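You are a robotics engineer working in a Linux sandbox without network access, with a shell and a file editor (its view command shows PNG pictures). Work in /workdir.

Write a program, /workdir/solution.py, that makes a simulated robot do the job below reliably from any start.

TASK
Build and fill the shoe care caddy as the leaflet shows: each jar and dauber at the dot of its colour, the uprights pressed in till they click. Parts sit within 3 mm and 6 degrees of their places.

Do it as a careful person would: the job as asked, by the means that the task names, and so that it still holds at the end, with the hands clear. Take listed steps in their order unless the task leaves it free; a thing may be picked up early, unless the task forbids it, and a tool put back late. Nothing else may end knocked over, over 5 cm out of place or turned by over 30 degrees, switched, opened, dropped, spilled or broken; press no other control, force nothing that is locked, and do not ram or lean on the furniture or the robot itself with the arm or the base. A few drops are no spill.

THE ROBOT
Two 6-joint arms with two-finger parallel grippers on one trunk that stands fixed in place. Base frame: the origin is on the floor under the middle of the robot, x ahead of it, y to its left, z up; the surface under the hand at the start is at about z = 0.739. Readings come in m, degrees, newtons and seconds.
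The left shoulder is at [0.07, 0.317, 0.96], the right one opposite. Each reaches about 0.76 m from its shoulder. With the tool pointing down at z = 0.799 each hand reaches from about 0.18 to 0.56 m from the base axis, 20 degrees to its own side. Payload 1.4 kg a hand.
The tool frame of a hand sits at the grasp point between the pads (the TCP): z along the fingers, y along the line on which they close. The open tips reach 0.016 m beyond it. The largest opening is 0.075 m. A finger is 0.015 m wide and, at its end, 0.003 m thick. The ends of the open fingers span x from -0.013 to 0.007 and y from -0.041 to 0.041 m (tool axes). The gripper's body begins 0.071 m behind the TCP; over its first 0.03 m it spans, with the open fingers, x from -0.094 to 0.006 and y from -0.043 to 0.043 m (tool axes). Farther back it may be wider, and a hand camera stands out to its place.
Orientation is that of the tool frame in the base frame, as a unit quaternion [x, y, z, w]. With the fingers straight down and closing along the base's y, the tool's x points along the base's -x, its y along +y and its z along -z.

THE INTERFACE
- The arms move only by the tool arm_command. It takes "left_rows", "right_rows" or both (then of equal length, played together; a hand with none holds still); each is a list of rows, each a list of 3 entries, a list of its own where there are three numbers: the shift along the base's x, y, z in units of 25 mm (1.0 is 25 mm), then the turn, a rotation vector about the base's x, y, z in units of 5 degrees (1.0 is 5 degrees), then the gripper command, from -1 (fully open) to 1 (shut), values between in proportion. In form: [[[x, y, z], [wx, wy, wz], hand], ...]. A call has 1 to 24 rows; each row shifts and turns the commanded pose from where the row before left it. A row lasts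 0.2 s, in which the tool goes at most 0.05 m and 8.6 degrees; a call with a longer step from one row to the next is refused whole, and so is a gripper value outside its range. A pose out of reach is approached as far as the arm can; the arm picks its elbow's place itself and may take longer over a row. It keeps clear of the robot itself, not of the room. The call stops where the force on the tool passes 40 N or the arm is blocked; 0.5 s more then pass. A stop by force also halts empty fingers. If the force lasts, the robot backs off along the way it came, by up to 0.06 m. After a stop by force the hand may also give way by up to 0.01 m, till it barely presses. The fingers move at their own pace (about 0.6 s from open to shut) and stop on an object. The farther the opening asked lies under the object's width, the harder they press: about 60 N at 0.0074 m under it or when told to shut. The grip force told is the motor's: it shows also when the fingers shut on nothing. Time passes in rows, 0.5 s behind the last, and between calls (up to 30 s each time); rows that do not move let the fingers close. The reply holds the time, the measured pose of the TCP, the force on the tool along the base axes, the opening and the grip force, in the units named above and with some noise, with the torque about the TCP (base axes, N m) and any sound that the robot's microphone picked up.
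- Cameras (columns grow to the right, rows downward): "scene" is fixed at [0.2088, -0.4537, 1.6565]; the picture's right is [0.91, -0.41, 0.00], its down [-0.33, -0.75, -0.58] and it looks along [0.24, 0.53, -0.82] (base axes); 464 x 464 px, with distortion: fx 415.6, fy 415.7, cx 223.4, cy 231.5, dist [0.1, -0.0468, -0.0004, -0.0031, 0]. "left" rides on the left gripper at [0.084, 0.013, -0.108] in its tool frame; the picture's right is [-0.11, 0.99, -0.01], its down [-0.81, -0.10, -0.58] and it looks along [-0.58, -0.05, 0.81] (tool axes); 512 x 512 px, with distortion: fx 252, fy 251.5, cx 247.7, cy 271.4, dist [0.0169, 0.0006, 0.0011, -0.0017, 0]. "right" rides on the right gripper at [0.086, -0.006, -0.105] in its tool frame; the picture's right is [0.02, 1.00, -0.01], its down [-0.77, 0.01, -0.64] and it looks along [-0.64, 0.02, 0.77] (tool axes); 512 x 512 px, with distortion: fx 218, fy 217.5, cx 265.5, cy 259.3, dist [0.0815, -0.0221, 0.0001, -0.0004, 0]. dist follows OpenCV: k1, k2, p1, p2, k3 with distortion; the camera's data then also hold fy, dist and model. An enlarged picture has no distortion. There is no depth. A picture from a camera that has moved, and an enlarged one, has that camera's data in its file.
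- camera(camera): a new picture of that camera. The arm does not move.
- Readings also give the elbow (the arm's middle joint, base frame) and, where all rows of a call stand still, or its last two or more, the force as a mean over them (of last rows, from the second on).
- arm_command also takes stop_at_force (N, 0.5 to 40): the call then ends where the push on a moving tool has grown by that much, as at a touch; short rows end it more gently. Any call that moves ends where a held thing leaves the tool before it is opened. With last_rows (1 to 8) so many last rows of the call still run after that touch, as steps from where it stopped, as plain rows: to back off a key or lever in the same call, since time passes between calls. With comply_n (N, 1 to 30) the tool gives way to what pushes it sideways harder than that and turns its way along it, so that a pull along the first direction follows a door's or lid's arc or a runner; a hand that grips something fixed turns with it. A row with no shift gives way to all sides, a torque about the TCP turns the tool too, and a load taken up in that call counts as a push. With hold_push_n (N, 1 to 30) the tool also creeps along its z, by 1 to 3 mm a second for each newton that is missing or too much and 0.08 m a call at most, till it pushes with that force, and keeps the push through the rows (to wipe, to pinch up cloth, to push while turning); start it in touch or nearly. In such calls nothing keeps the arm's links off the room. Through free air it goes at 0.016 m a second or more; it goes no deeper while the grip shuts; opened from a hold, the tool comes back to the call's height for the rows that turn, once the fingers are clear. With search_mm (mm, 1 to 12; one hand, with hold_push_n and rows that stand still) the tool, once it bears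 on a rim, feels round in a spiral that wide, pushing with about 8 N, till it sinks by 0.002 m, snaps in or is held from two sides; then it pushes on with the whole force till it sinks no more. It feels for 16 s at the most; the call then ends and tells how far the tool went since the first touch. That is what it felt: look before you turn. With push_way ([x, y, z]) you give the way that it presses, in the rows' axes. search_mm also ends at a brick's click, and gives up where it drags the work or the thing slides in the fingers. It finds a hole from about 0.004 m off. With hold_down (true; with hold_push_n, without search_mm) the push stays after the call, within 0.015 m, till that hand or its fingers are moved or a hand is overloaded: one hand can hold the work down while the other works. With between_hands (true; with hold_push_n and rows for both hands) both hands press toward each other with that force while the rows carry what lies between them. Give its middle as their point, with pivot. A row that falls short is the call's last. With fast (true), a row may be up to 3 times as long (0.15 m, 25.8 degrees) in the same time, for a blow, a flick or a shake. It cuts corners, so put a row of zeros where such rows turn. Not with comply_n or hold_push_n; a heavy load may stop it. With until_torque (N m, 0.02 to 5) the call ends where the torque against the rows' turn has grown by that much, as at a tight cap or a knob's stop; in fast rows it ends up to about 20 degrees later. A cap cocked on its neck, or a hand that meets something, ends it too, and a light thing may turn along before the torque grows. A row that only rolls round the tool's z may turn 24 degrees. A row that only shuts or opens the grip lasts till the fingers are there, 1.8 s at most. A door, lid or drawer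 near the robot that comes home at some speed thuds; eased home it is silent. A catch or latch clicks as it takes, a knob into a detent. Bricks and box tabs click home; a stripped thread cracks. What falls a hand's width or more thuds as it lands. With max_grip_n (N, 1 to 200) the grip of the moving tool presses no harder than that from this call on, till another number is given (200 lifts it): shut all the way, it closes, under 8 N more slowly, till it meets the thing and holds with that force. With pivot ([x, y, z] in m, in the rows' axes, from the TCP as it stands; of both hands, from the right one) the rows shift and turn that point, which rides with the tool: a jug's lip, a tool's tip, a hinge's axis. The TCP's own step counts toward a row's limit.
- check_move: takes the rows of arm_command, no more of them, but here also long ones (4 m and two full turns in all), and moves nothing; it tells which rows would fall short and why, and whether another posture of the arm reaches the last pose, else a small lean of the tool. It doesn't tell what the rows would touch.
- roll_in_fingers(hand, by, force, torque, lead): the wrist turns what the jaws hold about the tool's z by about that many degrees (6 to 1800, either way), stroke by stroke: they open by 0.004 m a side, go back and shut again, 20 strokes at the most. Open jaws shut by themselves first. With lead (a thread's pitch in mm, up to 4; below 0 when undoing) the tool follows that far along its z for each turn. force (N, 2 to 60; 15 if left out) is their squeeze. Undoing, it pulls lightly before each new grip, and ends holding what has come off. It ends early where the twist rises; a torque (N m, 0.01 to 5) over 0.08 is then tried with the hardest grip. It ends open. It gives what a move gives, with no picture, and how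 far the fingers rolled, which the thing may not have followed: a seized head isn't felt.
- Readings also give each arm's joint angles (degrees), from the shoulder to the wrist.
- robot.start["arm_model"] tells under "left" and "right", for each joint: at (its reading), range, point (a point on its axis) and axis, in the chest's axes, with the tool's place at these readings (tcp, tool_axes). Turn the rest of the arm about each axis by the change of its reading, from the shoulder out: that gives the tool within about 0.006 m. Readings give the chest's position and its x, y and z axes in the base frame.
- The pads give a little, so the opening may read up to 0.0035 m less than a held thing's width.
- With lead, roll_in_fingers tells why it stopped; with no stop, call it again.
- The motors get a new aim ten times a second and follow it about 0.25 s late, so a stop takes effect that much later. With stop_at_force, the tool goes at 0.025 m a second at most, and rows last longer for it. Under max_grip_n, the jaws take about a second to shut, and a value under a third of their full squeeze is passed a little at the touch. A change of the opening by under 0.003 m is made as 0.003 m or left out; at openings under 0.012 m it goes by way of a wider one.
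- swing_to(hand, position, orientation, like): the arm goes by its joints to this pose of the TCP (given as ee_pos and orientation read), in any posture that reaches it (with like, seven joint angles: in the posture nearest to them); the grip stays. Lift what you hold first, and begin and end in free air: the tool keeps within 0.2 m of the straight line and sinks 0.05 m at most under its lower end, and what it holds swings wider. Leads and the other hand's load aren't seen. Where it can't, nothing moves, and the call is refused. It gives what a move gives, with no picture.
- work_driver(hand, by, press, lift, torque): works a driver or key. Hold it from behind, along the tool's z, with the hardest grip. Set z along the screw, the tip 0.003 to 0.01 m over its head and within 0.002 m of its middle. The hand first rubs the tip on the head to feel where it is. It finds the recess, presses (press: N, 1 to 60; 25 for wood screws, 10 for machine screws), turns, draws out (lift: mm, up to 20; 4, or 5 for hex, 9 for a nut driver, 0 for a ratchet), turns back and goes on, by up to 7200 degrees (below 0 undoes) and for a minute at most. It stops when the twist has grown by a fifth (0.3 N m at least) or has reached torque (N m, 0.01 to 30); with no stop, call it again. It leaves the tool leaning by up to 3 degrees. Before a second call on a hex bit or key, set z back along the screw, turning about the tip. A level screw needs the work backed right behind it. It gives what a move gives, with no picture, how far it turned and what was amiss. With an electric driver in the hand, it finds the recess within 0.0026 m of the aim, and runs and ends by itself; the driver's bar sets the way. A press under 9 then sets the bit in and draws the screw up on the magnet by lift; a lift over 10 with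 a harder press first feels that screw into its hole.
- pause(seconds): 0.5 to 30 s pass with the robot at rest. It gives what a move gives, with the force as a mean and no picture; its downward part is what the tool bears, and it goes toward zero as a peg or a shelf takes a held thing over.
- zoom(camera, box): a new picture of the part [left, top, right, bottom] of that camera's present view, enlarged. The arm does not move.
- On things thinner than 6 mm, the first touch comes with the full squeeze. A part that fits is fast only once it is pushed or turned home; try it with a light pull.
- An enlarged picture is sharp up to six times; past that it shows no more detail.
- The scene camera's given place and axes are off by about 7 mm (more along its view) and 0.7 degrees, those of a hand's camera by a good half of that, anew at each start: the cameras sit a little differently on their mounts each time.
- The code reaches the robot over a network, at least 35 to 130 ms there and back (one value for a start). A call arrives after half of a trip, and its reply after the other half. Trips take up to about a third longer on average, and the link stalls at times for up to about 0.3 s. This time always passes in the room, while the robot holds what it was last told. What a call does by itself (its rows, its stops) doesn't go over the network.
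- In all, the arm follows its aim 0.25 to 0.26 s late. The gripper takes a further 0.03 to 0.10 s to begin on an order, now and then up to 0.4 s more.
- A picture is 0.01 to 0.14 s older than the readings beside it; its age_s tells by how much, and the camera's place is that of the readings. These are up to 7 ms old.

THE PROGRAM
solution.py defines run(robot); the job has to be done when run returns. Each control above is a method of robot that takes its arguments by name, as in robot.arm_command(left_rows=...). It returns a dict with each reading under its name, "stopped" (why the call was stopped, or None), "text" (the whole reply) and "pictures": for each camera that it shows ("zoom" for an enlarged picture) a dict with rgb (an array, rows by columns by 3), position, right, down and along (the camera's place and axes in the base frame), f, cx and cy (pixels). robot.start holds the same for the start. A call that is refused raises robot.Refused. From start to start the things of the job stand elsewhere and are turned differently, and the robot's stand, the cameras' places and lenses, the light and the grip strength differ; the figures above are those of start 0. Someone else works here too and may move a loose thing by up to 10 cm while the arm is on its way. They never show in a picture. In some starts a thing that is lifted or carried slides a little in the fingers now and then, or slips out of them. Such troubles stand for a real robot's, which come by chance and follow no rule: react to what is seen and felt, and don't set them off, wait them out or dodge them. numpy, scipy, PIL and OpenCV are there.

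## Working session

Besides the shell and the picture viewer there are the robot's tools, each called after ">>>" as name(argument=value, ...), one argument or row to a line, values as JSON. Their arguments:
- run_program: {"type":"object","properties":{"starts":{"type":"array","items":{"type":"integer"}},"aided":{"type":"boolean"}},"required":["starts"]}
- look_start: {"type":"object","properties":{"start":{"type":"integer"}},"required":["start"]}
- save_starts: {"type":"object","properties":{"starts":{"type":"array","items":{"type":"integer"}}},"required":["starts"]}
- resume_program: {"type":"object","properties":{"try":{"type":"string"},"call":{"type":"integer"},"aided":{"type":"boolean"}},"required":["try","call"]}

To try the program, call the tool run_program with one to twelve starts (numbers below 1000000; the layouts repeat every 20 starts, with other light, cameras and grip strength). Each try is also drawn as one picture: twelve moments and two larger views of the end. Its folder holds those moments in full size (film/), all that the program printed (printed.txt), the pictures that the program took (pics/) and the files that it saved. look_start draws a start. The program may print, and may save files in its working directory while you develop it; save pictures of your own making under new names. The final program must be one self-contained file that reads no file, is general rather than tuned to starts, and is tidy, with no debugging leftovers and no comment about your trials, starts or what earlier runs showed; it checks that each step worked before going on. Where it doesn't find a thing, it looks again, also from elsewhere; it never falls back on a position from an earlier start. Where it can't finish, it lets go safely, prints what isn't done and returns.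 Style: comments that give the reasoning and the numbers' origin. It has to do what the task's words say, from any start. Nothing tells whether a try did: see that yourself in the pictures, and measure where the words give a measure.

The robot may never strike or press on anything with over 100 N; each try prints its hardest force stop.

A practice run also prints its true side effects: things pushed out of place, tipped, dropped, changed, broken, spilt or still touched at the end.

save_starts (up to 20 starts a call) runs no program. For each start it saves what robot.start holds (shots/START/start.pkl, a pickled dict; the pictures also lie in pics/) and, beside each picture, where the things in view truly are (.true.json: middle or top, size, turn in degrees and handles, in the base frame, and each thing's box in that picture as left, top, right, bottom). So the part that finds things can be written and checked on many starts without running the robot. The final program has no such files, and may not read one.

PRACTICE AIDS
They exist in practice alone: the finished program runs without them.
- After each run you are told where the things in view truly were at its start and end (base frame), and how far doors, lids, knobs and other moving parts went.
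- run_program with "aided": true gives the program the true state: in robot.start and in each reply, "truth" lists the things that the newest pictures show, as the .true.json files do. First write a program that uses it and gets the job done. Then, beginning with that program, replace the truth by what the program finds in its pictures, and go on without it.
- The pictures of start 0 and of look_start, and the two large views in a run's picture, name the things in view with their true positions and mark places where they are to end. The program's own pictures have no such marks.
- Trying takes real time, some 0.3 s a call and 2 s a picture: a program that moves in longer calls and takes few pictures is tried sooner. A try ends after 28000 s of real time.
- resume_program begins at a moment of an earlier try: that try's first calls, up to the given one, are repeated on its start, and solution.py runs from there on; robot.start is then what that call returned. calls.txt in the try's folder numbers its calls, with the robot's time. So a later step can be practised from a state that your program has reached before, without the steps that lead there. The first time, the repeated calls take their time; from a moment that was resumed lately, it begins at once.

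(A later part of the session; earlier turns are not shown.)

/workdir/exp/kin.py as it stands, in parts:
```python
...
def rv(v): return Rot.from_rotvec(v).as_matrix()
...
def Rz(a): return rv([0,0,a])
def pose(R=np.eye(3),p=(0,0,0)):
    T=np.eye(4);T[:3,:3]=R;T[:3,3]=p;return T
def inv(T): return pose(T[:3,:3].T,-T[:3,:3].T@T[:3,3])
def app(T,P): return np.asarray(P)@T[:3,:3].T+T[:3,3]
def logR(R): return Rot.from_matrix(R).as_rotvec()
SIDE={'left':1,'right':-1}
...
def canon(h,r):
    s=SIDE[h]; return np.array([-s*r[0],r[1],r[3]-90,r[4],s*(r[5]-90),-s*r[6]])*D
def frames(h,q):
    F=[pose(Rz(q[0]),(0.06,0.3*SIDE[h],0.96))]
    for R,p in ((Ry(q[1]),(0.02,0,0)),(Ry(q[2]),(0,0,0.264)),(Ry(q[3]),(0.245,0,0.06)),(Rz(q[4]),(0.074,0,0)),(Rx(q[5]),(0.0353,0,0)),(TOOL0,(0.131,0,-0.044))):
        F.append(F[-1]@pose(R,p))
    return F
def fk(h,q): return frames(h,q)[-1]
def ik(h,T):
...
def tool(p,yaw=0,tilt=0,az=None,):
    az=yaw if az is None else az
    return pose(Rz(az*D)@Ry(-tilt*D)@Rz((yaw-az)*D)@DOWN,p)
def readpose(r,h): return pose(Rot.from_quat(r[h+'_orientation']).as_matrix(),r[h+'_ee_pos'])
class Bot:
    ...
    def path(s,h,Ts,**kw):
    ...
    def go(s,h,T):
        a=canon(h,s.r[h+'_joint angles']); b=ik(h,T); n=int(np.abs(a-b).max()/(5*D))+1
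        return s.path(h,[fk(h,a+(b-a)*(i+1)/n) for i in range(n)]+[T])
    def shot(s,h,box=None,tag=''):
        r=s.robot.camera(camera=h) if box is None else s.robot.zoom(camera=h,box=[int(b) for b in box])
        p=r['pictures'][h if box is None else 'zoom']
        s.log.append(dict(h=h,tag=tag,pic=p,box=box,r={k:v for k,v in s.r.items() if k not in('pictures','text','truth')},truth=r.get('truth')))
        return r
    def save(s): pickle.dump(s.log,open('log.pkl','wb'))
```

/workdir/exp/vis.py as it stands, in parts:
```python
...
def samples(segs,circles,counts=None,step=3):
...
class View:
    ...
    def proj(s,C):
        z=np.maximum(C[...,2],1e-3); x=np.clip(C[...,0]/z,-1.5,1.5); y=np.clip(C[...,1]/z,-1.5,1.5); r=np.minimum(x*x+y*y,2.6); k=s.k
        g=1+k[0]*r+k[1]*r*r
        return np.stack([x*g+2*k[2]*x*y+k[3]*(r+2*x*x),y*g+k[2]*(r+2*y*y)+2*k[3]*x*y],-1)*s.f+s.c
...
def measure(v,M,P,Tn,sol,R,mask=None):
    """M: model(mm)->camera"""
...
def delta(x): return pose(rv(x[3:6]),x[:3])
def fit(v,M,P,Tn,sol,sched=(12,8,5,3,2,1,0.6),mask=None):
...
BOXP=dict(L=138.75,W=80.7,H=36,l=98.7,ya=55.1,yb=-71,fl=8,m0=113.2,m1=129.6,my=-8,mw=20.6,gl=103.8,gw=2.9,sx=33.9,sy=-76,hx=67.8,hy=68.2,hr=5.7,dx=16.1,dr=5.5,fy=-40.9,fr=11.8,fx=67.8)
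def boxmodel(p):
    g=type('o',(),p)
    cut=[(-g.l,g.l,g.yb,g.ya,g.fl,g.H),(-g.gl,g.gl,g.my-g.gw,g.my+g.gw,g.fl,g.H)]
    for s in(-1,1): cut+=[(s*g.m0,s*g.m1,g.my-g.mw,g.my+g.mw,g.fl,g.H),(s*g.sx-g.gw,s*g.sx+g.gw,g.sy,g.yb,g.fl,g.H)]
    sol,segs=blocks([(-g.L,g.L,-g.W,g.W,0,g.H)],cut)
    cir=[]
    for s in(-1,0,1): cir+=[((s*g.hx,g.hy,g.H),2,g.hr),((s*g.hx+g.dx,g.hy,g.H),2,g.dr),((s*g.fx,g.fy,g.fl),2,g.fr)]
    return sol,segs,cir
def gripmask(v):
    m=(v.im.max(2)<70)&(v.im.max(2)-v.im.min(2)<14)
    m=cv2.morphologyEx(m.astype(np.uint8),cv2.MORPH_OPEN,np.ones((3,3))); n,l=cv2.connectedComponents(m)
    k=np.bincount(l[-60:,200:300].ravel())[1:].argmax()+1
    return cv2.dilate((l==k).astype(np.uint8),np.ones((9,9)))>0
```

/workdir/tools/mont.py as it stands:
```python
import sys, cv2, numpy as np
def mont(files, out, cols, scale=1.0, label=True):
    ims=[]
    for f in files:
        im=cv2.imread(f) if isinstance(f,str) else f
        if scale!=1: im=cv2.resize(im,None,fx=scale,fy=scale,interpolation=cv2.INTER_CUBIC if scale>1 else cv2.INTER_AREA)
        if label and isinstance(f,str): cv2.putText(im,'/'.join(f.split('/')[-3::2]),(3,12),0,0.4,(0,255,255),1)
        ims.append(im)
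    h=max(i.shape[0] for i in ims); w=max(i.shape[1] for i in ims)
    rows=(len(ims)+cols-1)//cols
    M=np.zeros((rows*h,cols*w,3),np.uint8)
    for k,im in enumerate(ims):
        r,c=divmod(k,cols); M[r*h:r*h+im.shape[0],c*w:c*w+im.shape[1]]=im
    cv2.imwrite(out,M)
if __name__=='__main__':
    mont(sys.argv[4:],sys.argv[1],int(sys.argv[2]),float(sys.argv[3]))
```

View /workdir/tmp/a.png

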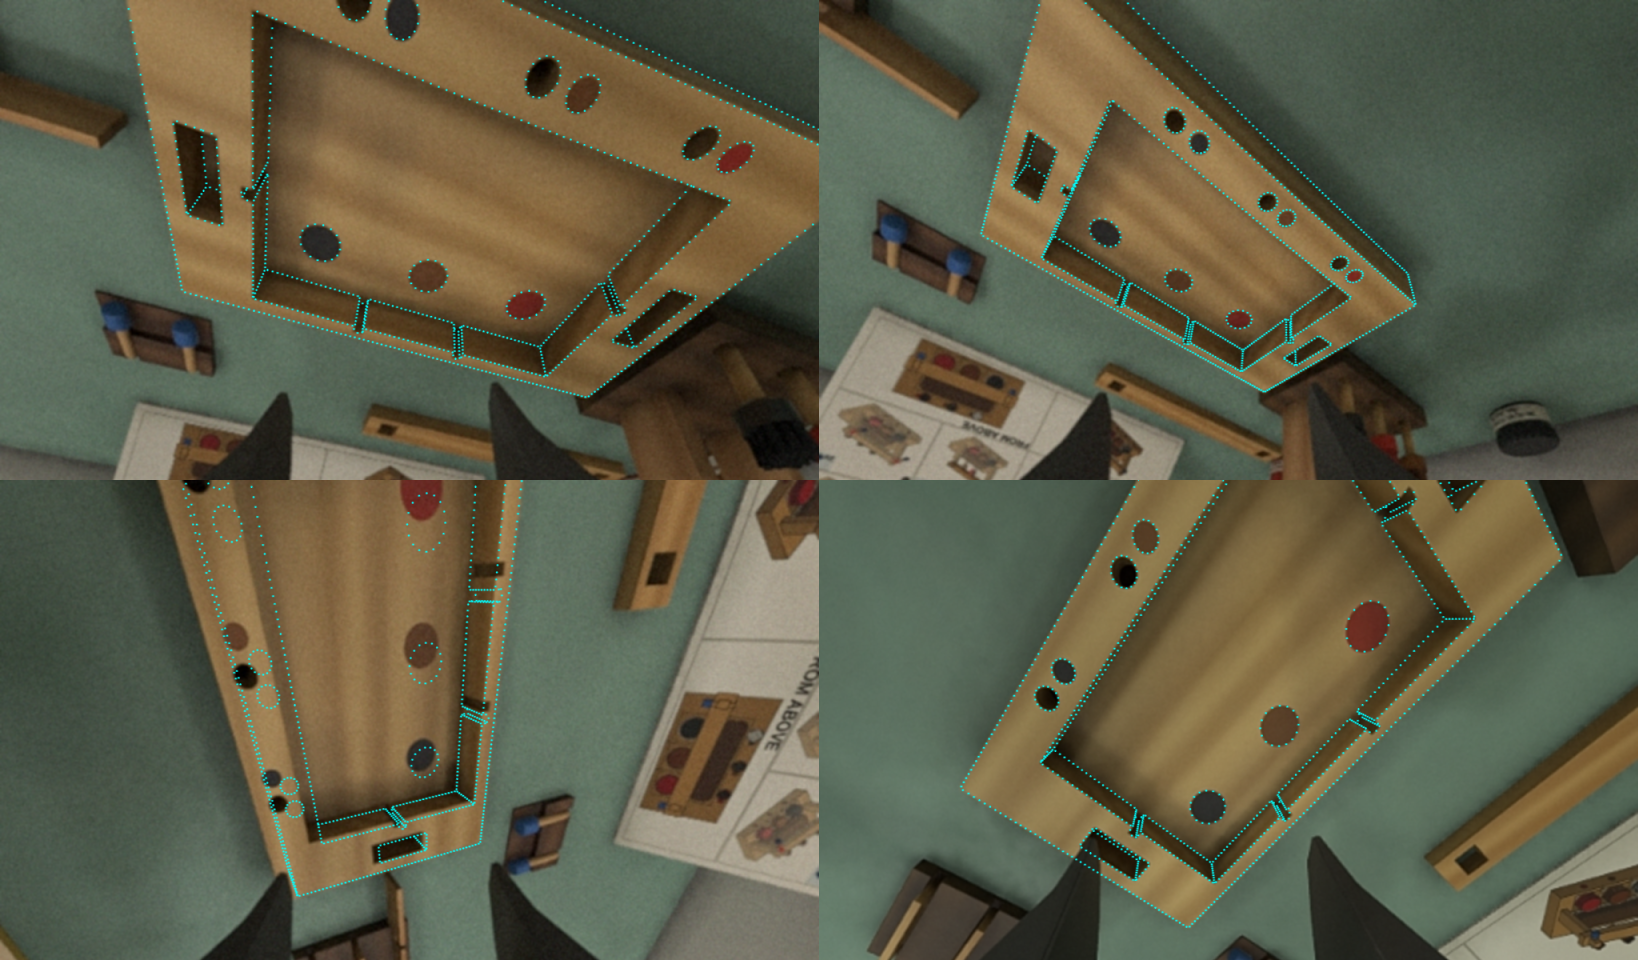

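```bash
cd /workdir/exp; cat > cal2.py <<'EOF'
from vis import *
np.set_printoptions(precision=2,suppress=True,linewidth=200)
out=pickle.load(open('/workdir/tmp/cal.pkl','rb'))
keys=[k for k in BOXP if k!='L']
for st in (13,5,4):
    p=dict(BOXP); items=[]
    for h in SIDE:
        for j,(e,Tr,Tc,M) in enumerate(out[st,h][2]):
            v=View(e['pic']); items.append([v,gripmask(v),M,h,j])
    for it in range(4):
        sol,segs,cir=boxmodel(p); P,Tn,cnt=samples(segs,cir)
        dP=[]
        for k in keys:
            q=dict(p); q[k]+=0.003; _,sg2,c2=boxmodel(q); dP.append((samples(sg2,c2,cnt)[0]-P)/0.003)
        H=np.eye(len(keys));g=np.zeros(len(keys)); sg=0.7
        for I in items:
            v,m,M=I[:3]; M,q,rms=fit(v,M,P,Tn,sol,(1,.6),m); I[2]=M
            i,n,tg,s_=measure(v,M,P,Tn,sol,2,m)
            f=lambda x,Q:(v.proj(app(M@delta(x),Q[i]))*n).sum(1)
            f0=f(np.zeros(6),P); J=np.stack([(f(e*1e-4,P)-f0)/1e-4 for e in np.eye(6)],1); K=np.stack([(f(np.zeros(6),P+d*1e-3)-f0)/1e-3 for d in dP],1)
            r=tg-f0[:,None]; w=s_*np.exp(-r*r/2/sg**2); W=w.sum(1); r=(w*r).sum(1)/(W+1e-9); W=W/(W+0.3)
            K=K-J@np.linalg.solve(J.T@(J*W[:,None]),J.T@(K*W[:,None])); H+=K.T@(K*W[:,None]); g+=K.T@(W*r)
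        for k,d in zip(keys,np.linalg.solve(H,g)): p[k]+=d
    print(st,round(rms,2),' '.join(f'{k}={v:.2f}' for k,v in p.items()))
    for v,m,M,h,j in items:
        B,s,res=out[st,h]; res[j]=(res[j][0],res[j][1],B@inv(M@np.diag([1/s]*3+[1])),M)
pickle.dump(out,open('/workdir/tmp/cal2.pkl','wb'))
EOF
python3 cal2.py; cat > cal3.py <<'EOF'
from vis import *
from scipy.optimize import least_squares
np.set_printoptions(precision=2,suppress=True,linewidth=200)
out=pickle.load(open('/workdir/tmp/cal2.pkl','rb'))
AX=[2,1,1,1,2,0]
def grav(h,q):
    F=frames(h,q); ms=[(1,1.5,(0,0,.13)),(2,1.0,(.12,0,.05)),(3,.46,(.05,0,.04)),(4,.35,(0,0,0)),(5,.7,(.04,0,0))]
    return np.array([sum(F[j][:3,AX[j]]@np.cross(app(F[k],c)-F[j][:3,3],[0,0,-9.8*m]) for k,m,c in ms if k>=j) for j in range(6)])
for (st,h),(B,s,res) in out.items():
    Q=[];G=[];Tc=[];X=[];dQ=[];err=[];prev=None
    for e,Tr,T,M in res:
        q=canon(h,e['r'][h+'_joint angles']); Q.append(q); G.append(grav(h,q)); Tc.append(T); X.append(inv(fk(h,q))@Tr); dQ.append(np.sign(q-prev) if prev is not None else q*0); prev=q
        err.append((fk(h,q)[:3,3]-e['r'][h+'_ee_pos'])*1000)
    X0=pose(Rot.from_matrix([x[:3,:3] for x in X]).mean().as_matrix(),np.mean([x[:3,3] for x in X],0))
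    Q=[ik(h,r[1]@inv(X0)) if ik(h,r[1]@inv(X0)) is not None else q for r,q in zip(res,Q)]
    print(st,h,'fk err',np.mean(err,0),np.std(err,0))
    for mode in range(4):
        def f(x):
            r=[]
            for q,g,T,dq in zip(Q,G,Tc,dQ):
                qq=q+x[:6]*D+(mode>0)*x[12:18]*g*D+(mode>1)*x[18:24]*np.tanh(g/0.03)*D+(mode>2)*x[24:30]*dq*D
                E=inv(T)@fk(h,qq)@X0@pose(rv(x[9:12]*D),x[6:9]/1000)
                r.append(np.r_[E[:3,3]*1000,logR(E[:3,:3])/D*5])
            return np.r_[np.ravel(r),x*0.1]
        o=least_squares(f,np.zeros(30),loss='soft_l1',max_nfev=8); r=o.fun[:-30].reshape(-1,6)
        print('  ',mode,r.std(0)/[1,1,1,5,5,5],o.x[:12+6*mode] if mode in(1,3) else '')
EOF
python3 cal3.py
```

```text
13 0.28 L=138.75 W=80.97 H=35.48 l=98.72 ya=54.86 yb=-71.07 fl=7.01 m0=112.74 m1=129.33 my=-8.00 mw=20.35 gl=103.56 gw=3.24 sx=33.72 sy=-75.97 hx=67.45 hy=68.01 hr=4.93 dx=15.93 dr=4.95 fy=-40.98 fr=11.64 fx=67.49
5 0.27 L=138.75 W=80.91 H=35.04 l=98.65 ya=55.08 yb=-70.89 fl=6.69 m0=112.74 m1=129.24 my=-7.99 mw=20.37 gl=103.56 gw=3.17 sx=33.69 sy=-75.60 hx=67.42 hy=67.87 hr=5.17 dx=16.14 dr=5.12 fy=-41.14 fr=11.64 fx=67.42
4 0.27 L=138.75 W=80.93 H=34.08 l=98.64 ya=55.20 yb=-70.78 fl=5.71 m0=112.70 m1=129.17 my=-7.95 mw=20.40 gl=103.53 gw=3.13 sx=33.71 sy=-75.64 hx=67.38 hy=67.91 hr=5.33 dx=16.10 dr=5.24 fy=-41.30 fr=11.70 fx=67.45
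13 left fk err [-0.07  0.04 -0.  ] [0.22 0.25 0.25]
   0 [1.53 2.19 1.03 0.12 0.15 0.16] 
   1 [3.49 2.18 1.41 0.23 0.32 0.28] [ 0.74  0.03  0.03  0.44  0.32 -0.63 -0.04  0.04 -0.05  0.13  0.34 -0.4   0.    0.07  0.16  0.23 -0.02  0.  ]
   2 [2.52 2.3  1.19 0.16 0.23 0.19] 
   3 [2.16 1.96 1.05 0.16 0.27 0.2 ] [ 0.68  0.08 -0.01  0.59  0.38 -0.8  -0.1   0.07 -0.06 -0.01  0.38 -0.43 -0.    0.1  -0.03  0.33 -0.01 -0.    0.    0.08 -0.01  0.59 -0.05  0.   -0.16 -0.08  0.   -0.04 -0.02  0.01]
13 right fk err [-0.01 -0.04 -0.11] [0.22 0.22 0.24]
   0 [3.28 3.12 2.59 0.37 0.26 0.24] 
   1 [3.33 3.31 2.98 0.35 0.26 0.25] [ 0.59 -2.54  0.33 -2.77  0.45  0.15  0.03 -1.47 -0.53 -0.54 -0.08  0.31 -0.   -0.03  0.61 -1.3   0.58  0.  ]
   2 [3.15 2.48 1.93 0.33 0.3  0.26] 
   3 [3.18 2.42 1.79 0.31 0.26 0.23] [ 0.51 -3.01  2.71 -2.03  0.55  0.42  0.39 -2.33  0.48 -0.63  0.13  0.07 -0.    0.26 -0.24  1.35  1.26  0.   -0.   -3.01  2.71 -2.03  0.11  0.   -0.11 -0.07 -0.06 -0.01  0.01 -0.11]
5 left fk err [-0.03 -0.04  0.01] [0.25 0.21 0.24]
   0 [1.1  1.87 0.55 0.22 0.19 0.13] 
   1 [1.22 2.24 0.91 0.22 0.22 0.19] [ 0.45  0.27 -0.05  1.53  0.04  1.26 -0.01  0.53  0.1   0.69 -1.01  0.77 -0.    0.07 -0.23  0.6   0.06  0.  ]
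   2 [1.23 1.91 0.56 0.2  0.16 0.12] 
   3 [1.58 2.29 1.03 0.18 0.18 0.09] [ 0.44  0.17 -0.08  1.06  0.03  1.26  0.01  0.53  0.2   0.52 -0.96  0.8  -0.    0.09 -0.33  0.43  0.01  0.   -0.    0.17 -0.08  1.06  0.11 -0.   -0.14 -0.03  0.16 -0.   -0.03 -0.07]
5 right fk err [-0.01  0.02  0.02] [0.19 0.18 0.29]
   0 [1.71 1.77 0.86 0.22 0.13 0.14] 
   1 [1.81 1.75 1.06 0.18 0.14 0.12] [-0.34  2.44 -0.55  2.08 -1.46 -1.81 -0.98  0.03  2.26 -0.12  0.01 -0.   -0.   -0.05 -0.26  0.54  0.78  0.  ]
   2 [1.85 2.09 1.35 0.19 0.12 0.13] 
   3 [1.58 2.05 1.33 0.18 0.13 0.09] [-0.37  0.66 -0.15  0.91 -1.45 -1.68 -0.75  0.47  0.48 -0.13  0.14 -0.15  0.    0.08 -0.27  0.46  0.1   0.   -0.    0.66 -0.15  0.93  0.09 -0.   -0.15 -0.05  0.   -0.01 -0.01  0.01]
4 left fk err [-0.01 -0.02 -0.01] [0.23 0.28 0.26]
   0 [5.84 3.12 3.21 0.39 0.33 0.26] 
   1 [3.58 3.06 3.24 0.4  0.37 0.28] [-2.25 -1.35  0.35 -4.55  2.34  2.52  0.91  1.57  2.34  0.06 -0.04  0.6   0.   -0.04  0.58 -2.31  0.06  0.  ]
   2 [2.82 2.28 2.71 0.4  0.35 0.23] 
   3 [4.04 3.32 3.25 0.37 0.29 0.33] [-2.11 -0.54  0.19 -2.48  2.13  1.99  0.53  0.85  1.29  0.19 -0.53  0.65 -0.   -0.04  0.49 -1.44  0.06 -0.   -0.   -0.54  0.19 -2.48  0.    0.   -0.05  0.04 -0.06  0.03 -0.01 -0.22]
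4 right fk err [-0.02  0.01 -0.03] [0.21 0.26 0.23]
   0 [2.41 1.94 1.12 0.19 0.26 0.25] 
   1 [2.47 1.69 1.14 0.14 0.16 0.17] [ 0.3   3.62 -1.8   3.77 -1.77 -2.1  -0.65  2.32  0.93  0.44  0.29 -0.35  0.   -0.08 -0.34  0.62  0.85  0.  ]
   2 [2.53 2.25 1.66 0.15 0.16 0.18] 
   3 [2.27 1.85 1.45 0.15 0.24 0.17] [ 0.21  1.37 -0.28  1.93 -1.79 -1.87 -0.51  1.26  0.59  0.43  0.3  -0.55  0.    0.01 -0.61  0.98  0.04 -0.   -0.    1.37 -0.28  1.93  0.15 -0.   -0.14 -0.02  0.13  0.01  0.02  0.11]
```

```bash
cd /workdir/exp; sed -i "s/o=least_squares(f,np.zeros(30),loss='soft_l1',max_nfev=8); r=o.fun\[:-30\]/o=least_squares(f,np.zeros(37),method='lm',max_nfev=160); r=o.fun[:-37]/; s/E=inv(T)@fk(h,qq)/T=pose(T[:3,:3],B[:3,3]+(T[:3,3]-B[:3,3])*(1+x[36]*.001)); E=inv(T)@B@pose(rv(x[33:36]*D*[.0,.0,1]),x[30:33]*.0005)@inv(B)@fk(h,qq)/; s/if mode in(1,3) else ''/if mode in(3,) else o.x[30:]/" cal3.py; python3 cal3.py
```

```text
13 left fk err [-0.07  0.04 -0.  ] [0.22 0.25 0.25]
   0 [0.98 1.24 0.99 0.12 0.16 0.17] [ -2.2    8.43   7.39   0.     0.    -0.27 -10.77]
   1 [0.99 1.21 0.95 0.13 0.16 0.15] [-2.21  8.52  6.09  0.    0.   -0.32 -8.7 ]
   2 [0.98 1.22 0.95 0.13 0.16 0.15] [-2.21  8.51  6.1   0.    0.   -0.32 -8.71]
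   3 [0.93 1.13 0.88 0.12 0.15 0.15] [ 0.58  0.08 -1.39  1.1   0.52 -1.6  -0.92 -5.56  5.99 -0.25  0.11 -0.13  0.    0.05  0.47  0.14  0.34  0.    0.    0.08 -1.4   1.1   0.01  0.   -0.1  -0.04 -0.04 -0.01  0.   -0.01]
13 right fk err [-0.01 -0.04 -0.11] [0.22 0.22 0.24]
   0 [1.4  2.08 1.7  0.27 0.21 0.23] [18.3  -1.39 -7.09  0.    0.   -1.58 -7.15]
   1 [1.48 1.97 1.52 0.22 0.21 0.21] [16.02 -1.22 -8.08  0.    0.   -1.57  0.53]
   2 [1.48 1.97 1.53 0.22 0.21 0.21] [16.03 -1.22 -8.09  0.    0.   -1.56  0.28]
   3 [1.24 1.85 1.36 0.22 0.18 0.14] [ 0.43 -0.99 -0.06 -0.89  0.84 -0.57 -0.06 -0.4  -2.09 -0.67  0.5  -0.32  0.    0.12 -0.05  0.68  1.04  0.    0.   -0.99 -0.06 -0.89  0.08  0.   -0.17 -0.04  0.01 -0.05 -0.02 -0.08]
5 left fk err [-0.03 -0.04  0.01] [0.25 0.21 0.24]
   0 [0.72 1.25 0.72 0.2  0.19 0.15] [-6.52 -4.27 -0.09  0.    0.   -0.31 -6.32]
   1 [0.68 1.26 0.65 0.19 0.16 0.13] [-6.7  -4.39  0.3   0.    0.   -0.31 -5.78]
   2 [0.68 1.26 0.65 0.19 0.16 0.13] [-6.7  -4.39  0.3   0.    0.   -0.31 -5.87]
   3 [0.56 1.21 0.49 0.19 0.14 0.07] [ 0.65 -0.06 -0.09  0.71  0.01  0.69 -0.32  3.98  2.55  0.52 -1.22  1.17  0.    0.02  0.03  0.44  0.71  0.    0.   -0.06 -0.09  0.71  0.05  0.   -0.13 -0.03 -0.   -0.01 -0.05 -0.03]
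5 right fk err [-0.01  0.02  0.02] [0.19 0.18 0.29]
   0 [0.73 0.76 0.68 0.22 0.13 0.14] [  9.61 -14.19  -4.54   0.     0.     0.04  -0.95]
   1 [0.69 0.75 0.65 0.16 0.13 0.11] [  9.97 -14.74  -3.11   0.     0.     0.02   0.76]
   2 [0.69 0.75 0.67 0.16 0.12 0.11] [  9.96 -14.71  -3.13   0.     0.     0.03   0.51]
   3 [0.65 0.76 0.53 0.15 0.1  0.07] [-0.35 -0.27  0.04  0.82 -1.44 -1.78 -1.01 -0.58  3.95 -0.16  0.03 -0.05  0.    0.04  0.06  0.62  1.68  0.    0.   -0.27  0.04  1.1  -0.03  0.   -0.09  0.    0.01  0.01  0.02 -0.01]
4 left fk err [-0.01 -0.02 -0.01] [0.23 0.28 0.26]
   0 [1.04 1.05 1.67 0.14 0.13 0.15] [14.39 19.83 -1.34  0.    0.    1.85 -9.56]
   1 [1.04 1.02 1.52 0.14 0.13 0.14] [12.   16.55 -8.31  0.    0.    1.78 -5.77]
   2 [1.04 1.02 1.52 0.14 0.13 0.14] [12.   16.56 -8.27  0.    0.    1.78 -5.76]
   3 [1.03 0.96 1.52 0.15 0.13 0.12] [-1.89 -0.79  0.68 -2.24  1.67  3.95  1.4   3.39  7.83  0.19 -0.62  0.84  0.    0.1  -0.22  0.4   0.46  0.    0.   -0.79  0.68 -2.24  0.    0.   -0.06 -0.02 -0.01 -0.03  0.03 -0.02]
4 right fk err [-0.02  0.01 -0.03] [0.21 0.26 0.23]
   0 [1.04 0.76 0.62 0.14 0.15 0.18] [  9.57 -13.59  -0.27   0.     0.     0.13  -6.35]
   1 [1.04 0.76 0.59 0.12 0.14 0.15] [  9.31 -13.22   1.68   0.     0.     0.13  -5.31]
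   2 [1.04 0.76 0.6  0.12 0.14 0.15] [  9.31 -13.23   1.67   0.     0.     0.13  -5.44]
   3 [1.01 0.64 0.37 0.11 0.14 0.1 ] [ 0.29  0.37 -0.21  1.4  -1.79 -2.24 -0.97  0.63  3.23  0.42  0.23 -0.13  0.    0.01 -0.06  0.58  0.47  0.    0.    0.37 -0.21  1.4   0.07  0.   -0.11 -0.03  0.02  0.04 -0.02  0.  ]
```

```bash
cd /workdir/exp; cat > cal4.py <<'EOF'
exec(open('cal3.py').read().split('for (st,h)')[0])
for (st,h),(B,s,res) in out.items():
    Q=[];G=[];Tc=[];X=[];dQ=[];prev=None
    for e,Tr,T,M in res:
        q=canon(h,e['r'][h+'_joint angles']); Q.append(q); G.append(grav(h,q)); Tc.append(T); X.append(inv(fk(h,q))@Tr); dQ.append(np.sign(q-prev) if prev is not None else q*0); prev=q
    X0=pose(Rot.from_matrix([x[:3,:3] for x in X]).mean().as_matrix(),np.mean([x[:3,3] for x in X],0))
    y=[];cols={k:[] for k in 'joint cam base basetilt scale links sag back tcprot jpos wrot'.split()}
    for r,q,g,dq in zip(res,Q,G,dQ):
        Tr,T=r[1],r[2]; c=Tr[:3,3]; F=frames(h,q); tcp=F[-1][:3,3]
        y.append(np.r_[(T[:3,3]-c)*1000,logR(T[:3,:3]@Tr[:3,:3].T)/D*5])
        rot=lambda a,p:np.r_[np.cross(a,c-p)*D*1000,a*5]; tr=lambda a:np.r_[a,0,0,0]
        J=[rot(F[j][:3,AX[j]],F[j][:3,3]) for j in range(6)]
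        cols['joint'].append(J); cols['cam'].append([rot(a,c) for a in Tr[:3,:3].T]+[tr(a) for a in Tr[:3,:3].T])
        cols['base'].append([tr(a) for a in np.eye(3)]+[rot(np.eye(3)[2],B[:3,3])]); cols['basetilt'].append([rot(a,F[0][:3,3]) for a in np.eye(3)[:2]])
        cols['scale'].append([tr(c-B[:3,3])]); cols['links'].append([tr(a) for k in range(5) for a in F[k][:3,:3].T])
        cols['sag'].append([J[j]*g[j] for j in range(1,5)]); cols['back'].append([J[j]*dq[j] for j in range(6)])
        cols['tcprot'].append([rot(F[j][:3,AX[j]],tcp) for j in (0,1,4,5)]); cols['wrot'].append([rot(a,tcp) for a in np.eye(3)])
        cols['jpos'].append([J[j]*f(q[j]) for j in range(6) for f in (np.sin,np.cos)])
    y=np.ravel(y); print(st,h)
    for use in ['joint cam','joint cam base','joint cam links','joint cam tcprot','joint cam base links sag back','joint cam base basetilt sag back','joint cam base sag back jpos','joint cam base basetilt links scale sag back jpos']:
        A=np.hstack([np.vstack([np.array(c).T for c in cols[k]]) for k in use.split()])
        x=np.linalg.solve(A.T@A+0.02*np.eye(A.shape[1]),A.T@y); r=(y-A@x).reshape(-1,6)
        print('  ',r.std(0)/[1,1,1,5,5,5],use, x if 'tcprot' in use else '')
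EOF
python3 cal4.py
```

```text
13 left
   [1.17 1.86 1.47 0.17 0.16 0.11] joint cam 
   [0.98 0.9  1.42 0.18 0.15 0.11] joint cam base 
   [1.1  0.97 0.76 0.17 0.15 0.11] joint cam links 
   [0.94 1.22 0.83 0.18 0.14 0.11] joint cam tcprot [ 1.22 -0.15  0.28  1.05 -1.28 -0.87 -0.25 -0.54  0.58  0.34 -6.47  5.34 -0.83  1.53  1.88 -1.56]
   [0.84 0.85 0.66 0.17 0.13 0.1 ] joint cam base links sag back 
   [0.69 0.68 0.53 0.15 0.12 0.07] joint cam base basetilt sag back 
   [0.89 0.79 1.08 0.17 0.13 0.08] joint cam base sag back jpos 
   [0.69 0.6  0.45 0.14 0.13 0.07] joint cam base basetilt links scale sag back jpos 
13 right
   [2.48 3.28 2.86 0.18 0.41 0.23] joint cam 
   [2.34 1.59 1.2  0.21 0.26 0.23] joint cam base 
   [2.29 2.01 0.96 0.21 0.26 0.23] joint cam links 
   [2.73 1.84 1.63 0.22 0.25 0.24] joint cam tcprot [ 0.2   0.69 -0.65  0.56  1.73 -0.49 -0.65  0.93 -0.91 -2.25  2.84 -5.99 -1.6  -3.17 -0.99  0.32]
   [1.9  1.45 0.76 0.17 0.21 0.17] joint cam base links sag back 
   [1.83 1.19 0.87 0.16 0.23 0.15] joint cam base basetilt sag back 
   [1.85 1.51 0.69 0.16 0.2  0.16] joint cam base sag back jpos 
   [1.71 1.18 0.63 0.17 0.2  0.14] joint cam base basetilt links scale sag back jpos 
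5 left
   [1.36 1.22 0.9  0.14 0.23 0.15] joint cam 
   [1.28 0.67 0.75 0.12 0.24 0.15] joint cam base 
   [1.34 0.73 0.56 0.13 0.23 0.15] joint cam links 
   [1.29 0.81 0.73 0.12 0.24 0.15] joint cam tcprot [ 1.02 -0.64  0.56  0.25 -0.94  0.22  0.55 -0.84  0.66 -0.7   2.59  2.9  -0.65  1.41  0.89  1.19]
   [1.09 0.49 0.59 0.11 0.19 0.09] joint cam base links sag back 
   [0.98 0.46 0.59 0.08 0.19 0.05] joint cam base basetilt sag back 
   [1.05 0.51 0.65 0.1  0.19 0.1 ] joint cam base sag back jpos 
   [0.94 0.46 0.53 0.07 0.19 0.06] joint cam base basetilt links scale sag back jpos 
5 right
   [1.16 1.52 1.34 0.13 0.22 0.13] joint cam 
   [0.82 0.69 0.67 0.12 0.23 0.13] joint cam base 
   [0.92 0.65 0.63 0.13 0.22 0.13] joint cam links 
   [0.92 0.85 0.66 0.13 0.23 0.13] joint cam tcprot [-0.59 -1.18  1.2  -0.54 -0.83 -1.31 -0.12 -0.58  0.67  0.18 -5.19  7.44  0.18  2.88 -0.59 -1.51]
   [0.8  0.51 0.54 0.11 0.14 0.06] joint cam base links sag back 
   [0.78 0.5  0.46 0.11 0.15 0.06] joint cam base basetilt sag back 
   [0.75 0.53 0.57 0.11 0.14 0.05] joint cam base sag back jpos 
   [0.74 0.48 0.43 0.1  0.13 0.04] joint cam base basetilt links scale sag back jpos 
4 left
   [2.16 3.44 2.7  0.28 0.47 0.15] joint cam 
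   [1.92 0.82 1.02 0.09 0.18 0.13] joint cam base 
   [2.05 1.7  0.8  0.09 0.18 0.13] joint cam links 
   [2.41 1.48 1.37 0.11 0.19 0.13] joint cam tcprot [-1.84  0.86 -0.44 -1.74  1.02  2.98  0.21 -0.32  0.34  1.19  8.1   2.13  2.21 -3.21  0.76  1.94]
   [1.72 0.81 0.63 0.08 0.18 0.1 ] joint cam base links sag back 
   [1.78 0.75 0.73 0.07 0.18 0.1 ] joint cam base basetilt sag back 
   [1.76 0.86 0.53 0.07 0.16 0.09] joint cam base sag back jpos 
   [1.6  0.83 0.54 0.07 0.16 0.09] joint cam base basetilt links scale sag back jpos 
4 right
   [2.11 1.51 1.7  0.14 0.21 0.11] joint cam 
   [1.07 0.78 0.73 0.14 0.21 0.12] joint cam base 
   [1.   0.87 0.67 0.14 0.21 0.12] joint cam links 
   [1.05 0.95 0.97 0.13 0.21 0.12] joint cam tcprot [ 0.09 -0.35  0.13  0.64 -1.26 -1.71  0.43  0.16 -0.03 -1.48 -2.6   5.29  0.41  2.75 -0.51 -0.7 ]
   [0.97 0.5  0.67 0.07 0.19 0.05] joint cam base links sag back 
   [1.01 0.46 0.68 0.07 0.19 0.05] joint cam base basetilt sag back 
   [0.99 0.45 0.66 0.07 0.19 0.05] joint cam base sag back jpos 
   [0.97 0.49 0.59 0.08 0.19 0.05] joint cam base basetilt links scale sag back jpos 
```

```bash
cd /workdir; cat >> exp/kin.py <<'EOF'
def up(T,d): return pose(p=(0,0,d))@T
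def settle(b,h,T,n=2):
    b.path(h,[T])
    for i in range(n):
        M=readpose(b.r,h); C=b.cmd[h]; b.path(h,[pose(T[:3,:3]@M[:3,:3].T@C[:3,:3],C[:3,3]+T[:3,3]-M[:3,3])])
def grip(b,h,w,**kw):
    b.g[h]=1-2*w/0.075; b.path(h,[b.cmd[h]]*4,**kw); return b.r[h+'_grip_width'],b.r[h+'_grip_force']
def aim(b,cam,P,size,tag=''):
    p=b.robot.camera(camera=cam)['pictures'][cam]; d=np.array(P)-p['position']; z=d@p['along']
    u=p['cx']+p['f']*(d@p['right'])/z; v=p['cy']+p['f']*(d@p['down'])/z; r=size/2*p['f']/z; n=p['rgb'].shape[0]
    u,v=np.clip([u,v],r,n-r); return b.shot(cam,[u-r,v-r,u+r,v+r],tag)
EOF
cat > solution.py <<'EOF'
import sys; sys.path.insert(0,'/workdir/exp')
from kin import *
def run(robot):
    b=Bot(robot); tr=robot.start['truth']
    def get(n,k=0,tr=tr): return [t for t in tr if t['name']==n][k]
    park={'left':tool((0.28,0.3,1.05),0,20),'right':tool((0.25,-0.42,1.05),-30,20)}
    for h in SIDE: b.go(h,park[h])
    look={'left':tool((0.36,0.07,0.93),-70,55),'right':tool((0.36,-0.1,0.93),70,55)}
    def pick(h,t,dz,yaw,tilt,w,show,off=(0,0,0)):
        o='left' if h=='right' else 'right'
        T=tool(np.array(t['centre'])+[0,0,dz]+off,yaw,tilt); b.g[h]=1-2*w/0.075
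        b.go(h,up(T,0.08)); settle(b,h,up(T,0.03),1); b.shot(h,tag='pre'); settle(b,h,T,1); C=b.cmd[h]; print(t['name'],grip(b,h,0)); b.path(h,[up(C,0.09)])
        for S in show:
            b.go(h,S); b.shot(h,tag='held'); aim(b,o,S[:3,3]-[0,0,dz],0.12+2*dz,'other'); aim(b,'scene',S[:3,3]-[0,0,dz],0.18,'scene')
        if dz>0.02: aim(b,o,S[:3,3]-[0,0,2*dz],0.07,'other')
        b.go(h,up(C,0.09)); b.path(h,[up(C,0.03)]); b.path(h,[C]); grip(b,h,w); b.path(h,[up(C,0.09)])
    b.go('left',look['left'])
    t=get('short divider'); pick('right',t,0.012,t['yaw']-90,0,0.03,[tool((0.36,-0.07,0.9),20,0)])
    t=get('long divider'); pick('right',t,0.012,t['yaw']+180,0,0.03,[tool((0.36,-0.07,0.9),20,0)])
    t=get('peg',1); a=t['yaw']+90; pick('right',t,0.008,a,35,0.035,[tool((0.36,-0.07,0.9),20,35)],-0.019*np.array([np.cos(a*D),np.sin(a*D),0]))
    b.go('left',park['left']); b.go('right',look['right'])
    t=get('black cream dauber'); pick('left',t,0.028,-20,15,0.05,[tool((0.37,0.04,0.93),-20,15)])
    b.go('left',tool((0.45,0.2,1.0),0,20))
    t=get('upright',1); pick('left',t,0.045,20,20,0.065,[tool((0.37,0.04,0.95),-20,20),tool((0.37,0.06,0.95),60,20)])
    b.go('left',park['left'])
    t=get('caddy box'); B=pose(Rz(t['yaw']*D),t['centre']); h='right'
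    T=tool(app(B,(-0.02,0.064,0.011)),t['yaw']+180,0); b.g[h]=-0.4
    b.go(h,up(T,0.1)); settle(b,h,T); print(grip(b,h,0),b.r['right_mean force']); C=b.cmd[h]
    b.path(h,[up(C,0.02*i) for i in range(1,6)]+[up(C,0.1)]*3); print(b.r['right_mean force'],b.r['right_moment'],b.r['right_ee_pos'],b.cmd[h][:3,3],logR(readpose(b.r,h)[:3,:3]@C[:3,:3].T)/D,get('caddy box',0,b.shot('scene',tag='box')['truth']))
    M=pose(Rz(50*D),(0.33,0.0,0))@pose(p=(-B[0,3],-B[1,3],0))
    b.path(h,[up(M@C,0.1)]); print(get('caddy box',0,b.shot('scene',tag='box')['truth'])); b.path(h,[up(M@C,0.1-0.01*i) for i in range(11)]); grip(b,h,0.05); b.path(h,[up(M@C,0.1)])
    grip(b,h,0); T=tool((0.36,-0.2,0.76),0,0); b.go(h,up(T,.1)); settle(b,h,T)
    for i in range(10):
        b.path(h,[up(b.cmd[h],-0.004)]*3); print(b.cmd[h][:3,3].round(4),b.r['right_ee_pos'],b.r['right_mean force'])
    b.path(h,[up(T,.1)])
    b.save()
EOF
```

```text
(no output)
```

>>> run_program(
  starts=[13],
  aided=true,
)

```text
start 13: the program crashed; ended at 136 s after 114 calls; force stops 0; side effects: none; picture: runs/005_start13/film.png
truly, at the start (base frame, m): caddy box middle [0.465, -0.01, 0.75], turned -142.0 degrees; long divider middle [0.541, -0.221, 0.751], turned -94.0 degrees; short divider middle [0.466, -0.216, 0.751], turned 176.0 degrees; short divider middle [0.504, -0.219, 0.751], turned 176.0 degrees; shine brush middle [0.389, -0.342, 0.754], turned -140.0 degrees; handle bar middle [0.685, 0.062, 0.741], turned 100.0 degrees; black cream jar middle [0.471, 0.414, 0.754], turned 107.0 degrees; black cream dauber middle [0.504, 0.19, 0.784], turned -98.0 degrees; brown cream jar middle [0.29, 0.316, 0.754], turned -19.0 degrees; brown cream dauber middle [0.486, 0.238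, 0.784], turned -97.0 degrees; red cream jar middle [0.647, 0.252, 0.754], turned -79.0 degrees; red cream dauber middle [0.467, 0.286, 0.784], turned -133.0 degrees; peg middle [0.637, -0.226, 0.745], turned -130.0 degrees; peg middle [0.604, -0.265, 0.745], turned -130.0 degrees; upright middle [0.527, 0.299, 0.808], turned 111.0 degrees; upright middle [0.557, 0.22, 0.808], turned 111.0 degrees
truly, at the end (base frame, m): caddy box middle [0.465, -0.01, 0.75], turned -142.0 degrees; long divider middle [0.529, -0.22, 0.749], turned -94.0 degrees; short divider middle [0.465, -0.215, 0.751], turned 176.0 degrees; short divider middle [0.502, -0.219, 0.751], turned 176.0 degrees; shine brush middle [0.389, -0.342, 0.754], turned -140.0 degrees; handle bar middle [0.685, 0.062, 0.741], turned 100.0 degrees; black cream jar middle [0.471, 0.414, 0.754], turned 107.0 degrees; black cream dauber middle [0.502, 0.193, 0.784], turned -85.0 degrees; brown cream jar middle [0.29, 0.316, 0.754], turned -19.0 degrees; brown cream dauber middle [0.489, 0.238, 0.784], turned -100.0 degrees; red cream jar middle [0.649, 0.253, 0.754], turned -79.0 degrees; red cream dauber middle [0.465, 0.285, 0.784], turned -133.0 degrees; peg middle [0.637, -0.226, 0.745], turned -130.0 degrees; peg middle [0.607, -0.266, 0.745], turned -130.0 degrees; upright middle [0.528, 0.301, 0.808], turned 110.0 degrees; upright middle [0.597, 0.239, 0.784], turned 112.0 degrees
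short divider (0.0037, 57.0)
long divider (0.0039, 56.9)
peg (0.0133, 56.9)
black cream dauber (0.0214, 56.8)
upright (0.0143, 57.0)
Traceback (most recent call last):
  File "solution.py", line 28, in run
    b.go(h,up(T,0.1)); settle(b,h,T); print(grip(b,h,0),b.r['right_mean force']); C=b.cmd[h]
    ~~~~^^^^^^^^^^^^^
  File "/workdir/exp/kin.py", line 55, in go
    a=canon(h,s.r[h+'_joint angles']); b=ik(h,T); n=int(np.abs(a-b).max()/(5*D))+1
                                                               ~^~
TypeError: unsupported operand type(s) for -: 'float' and 'NoneType'
```

```bash
cd /workdir; python3 tools/mont.py tmp/a.png 5 0.7 runs/005_start13/pics/*zoom.png; ls runs/005_start13/pics/*zoom.png | wc -l
```

```text
14
```

View /workdir/tmp/a.png

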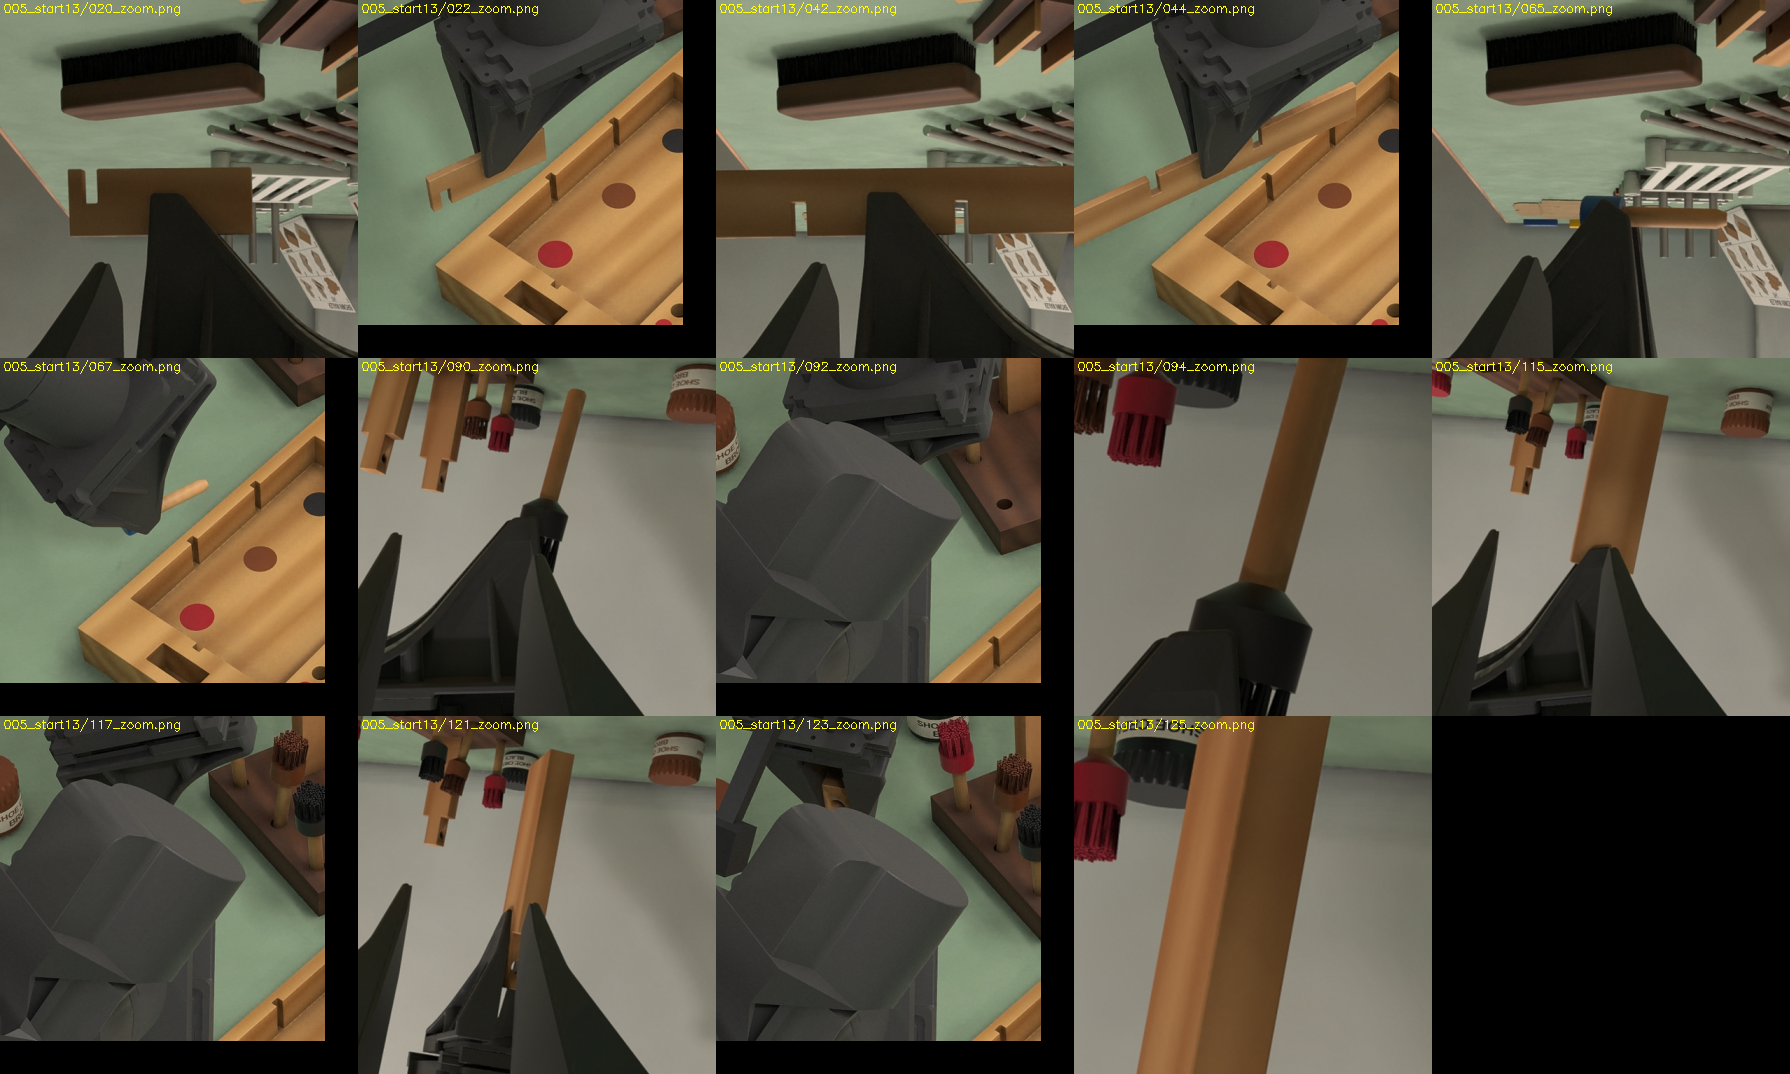

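```bash
cd /workdir; python3 - <<'EOF'
s=open('solution.py').read()
a=s.index("    b.go('left',look['left'])"); c=s.index("    t=get('caddy box')")
s=s[:a]+s[c:]
s=s.replace("T=tool(app(B,(-0.02,0.064,0.011)),t['yaw']+180,0)","T=tool(app(B,(0.0,0.064,0.011)),t['yaw']+180,22)")
open('solution.py','w').write(s)
import pickle,sys,cv2
sys.path.insert(0,'tools')
from mont import mont
L=pickle.load(open('runs/005_start13/log.pkl','rb'))
mont([e['pic']['rgb'][:400,56:456,::-1].copy() for e in L if e['tag']=='held'],'tmp/a.png',3,1.3)
EOF
```

```text
Traceback (most recent call last):
  File "<stdin>", line 9, in <module>
FileNotFoundError: [Errno 2] No such file or directory: 'runs/005_start13/log.pkl'
```

>>> run_program(
  starts=[13],
  aided=true,
)

```text
start 13: the program ran to its end; ended at 46 s after 30 calls; force stops 0; side effects: none; picture: runs/006_start13/film.png
truly, at the start (base frame, m): caddy box middle [0.465, -0.01, 0.75], turned -142.0 degrees; long divider middle [0.541, -0.221, 0.751], turned -94.0 degrees; short divider middle [0.466, -0.216, 0.751], turned 176.0 degrees; short divider middle [0.504, -0.219, 0.751], turned 176.0 degrees; shine brush middle [0.389, -0.342, 0.754], turned -140.0 degrees; handle bar middle [0.685, 0.062, 0.741], turned 100.0 degrees; black cream jar middle [0.471, 0.414, 0.754], turned 107.0 degrees; black cream dauber middle [0.504, 0.19, 0.784], turned -98.0 degrees; brown cream jar middle [0.29, 0.316, 0.754], turned -19.0 degrees; brown cream dauber middle [0.486, 0.238, 0.784], turned -97.0 degrees; red cream jar middle [0.647, 0.252, 0.754], turned -79.0 degrees; red cream dauber middle [0.467, 0.286, 0.784], turned -133.0 degrees; peg middle [0.637, -0.226, 0.745], turned -130.0 degrees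; peg middle [0.604, -0.265, 0.745], turned -130.0 degrees; upright middle [0.527, 0.299, 0.808], turned 111.0 degrees; upright middle [0.557, 0.22, 0.808], turned 111.0 degrees
truly, at the end (base frame, m): caddy box middle [0.326, 0.005, 0.75], turned -91.0 degrees; long divider middle [0.541, -0.221, 0.751], turned -94.0 degrees; short divider middle [0.466, -0.216, 0.751], turned 176.0 degrees; short divider middle [0.504, -0.219, 0.751], turned 176.0 degrees; shine brush middle [0.389, -0.342, 0.754], turned -140.0 degrees; handle bar middle [0.685, 0.062, 0.741], turned 100.0 degrees; black cream jar middle [0.471, 0.414, 0.754], turned 107.0 degrees; black cream dauber middle [0.504, 0.19, 0.784], turned -98.0 degrees; brown cream jar middle [0.29, 0.316, 0.754], turned -19.0 degrees; brown cream dauber middle [0.486, 0.238, 0.784], turned -97.0 degrees; red cream jar middle [0.647, 0.252, 0.754], turned -79.0 degrees; red cream dauber middle [0.467, 0.286, 0.784], turned -133.0 degrees; peg middle [0.637, -0.226, 0.745], turned -130.0 degrees; peg middle [0.604, -0.265, 0.745], turned -130.0 degrees; upright middle [0.527, 0.299, 0.808], turned 111.0 degrees; upright middle [0.557, 0.22, 0.808], turned 111.0 degrees
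(0.0242, 56.7) [-0.56, -0.15, -0.18]
[-0.05, -0.04, -5.16] [-0.18, -0.15, 0.0] [0.4941, -0.0697, 0.8379] [ 0.502407   -0.06009806  0.8602    ] [-2.89418024  2.62375615 -0.23723184] {'name': 'caddy box', 'centre': [0.454, -0.017, 0.827], 'size': [0.26, 0.151, 0.034], 'yaw': -142.0, 'tilt': 4, 'foot_top_z': [0.801, 0.853]}
{'name': 'caddy box', 'centre': [0.326, -0.001, 0.834], 'size': [0.26, 0.151, 0.034], 'yaw': -92.0, 'tilt': 3, 'foot_top_z': [0.81, 0.858]}
[ 0.3588 -0.202   0.755 ] [0.3594, -0.2004, 0.7569] [0.1, 0.56, 0.71]
[ 0.3588 -0.202   0.751 ] [0.3588, -0.2007, 0.7533] [0.29, -0.23, 0.93]
[ 0.3588 -0.202   0.747 ] [0.359, -0.2005, 0.7494] [0.21, -0.36, 1.21]
[ 0.3588 -0.202   0.743 ] [0.3591, -0.2005, 0.7493] [-1.69, -0.83, 3.77]
[ 0.3588 -0.202   0.739 ] [0.3591, -0.2007, 0.7492] [-1.79, -0.15, 6.42]
[ 0.3588 -0.202   0.735 ] [0.3591, -0.2008, 0.7491] [-1.27, -0.22, 9.64]
[ 0.3588 -0.202   0.731 ] [0.359, -0.2003, 0.749] [-2.34, -1.76, 12.6]
[ 0.3588 -0.202   0.727 ] [0.3591, -0.2006, 0.7489] [-2.62, -0.81, 15.18]
[ 0.3588 -0.202   0.723 ] [0.359, -0.2007, 0.749] [-2.39, -0.81, 17.94]
[ 0.3588 -0.202   0.719 ] [0.3589, -0.2004, 0.749] [-1.4, -1.75, 21.17]
```

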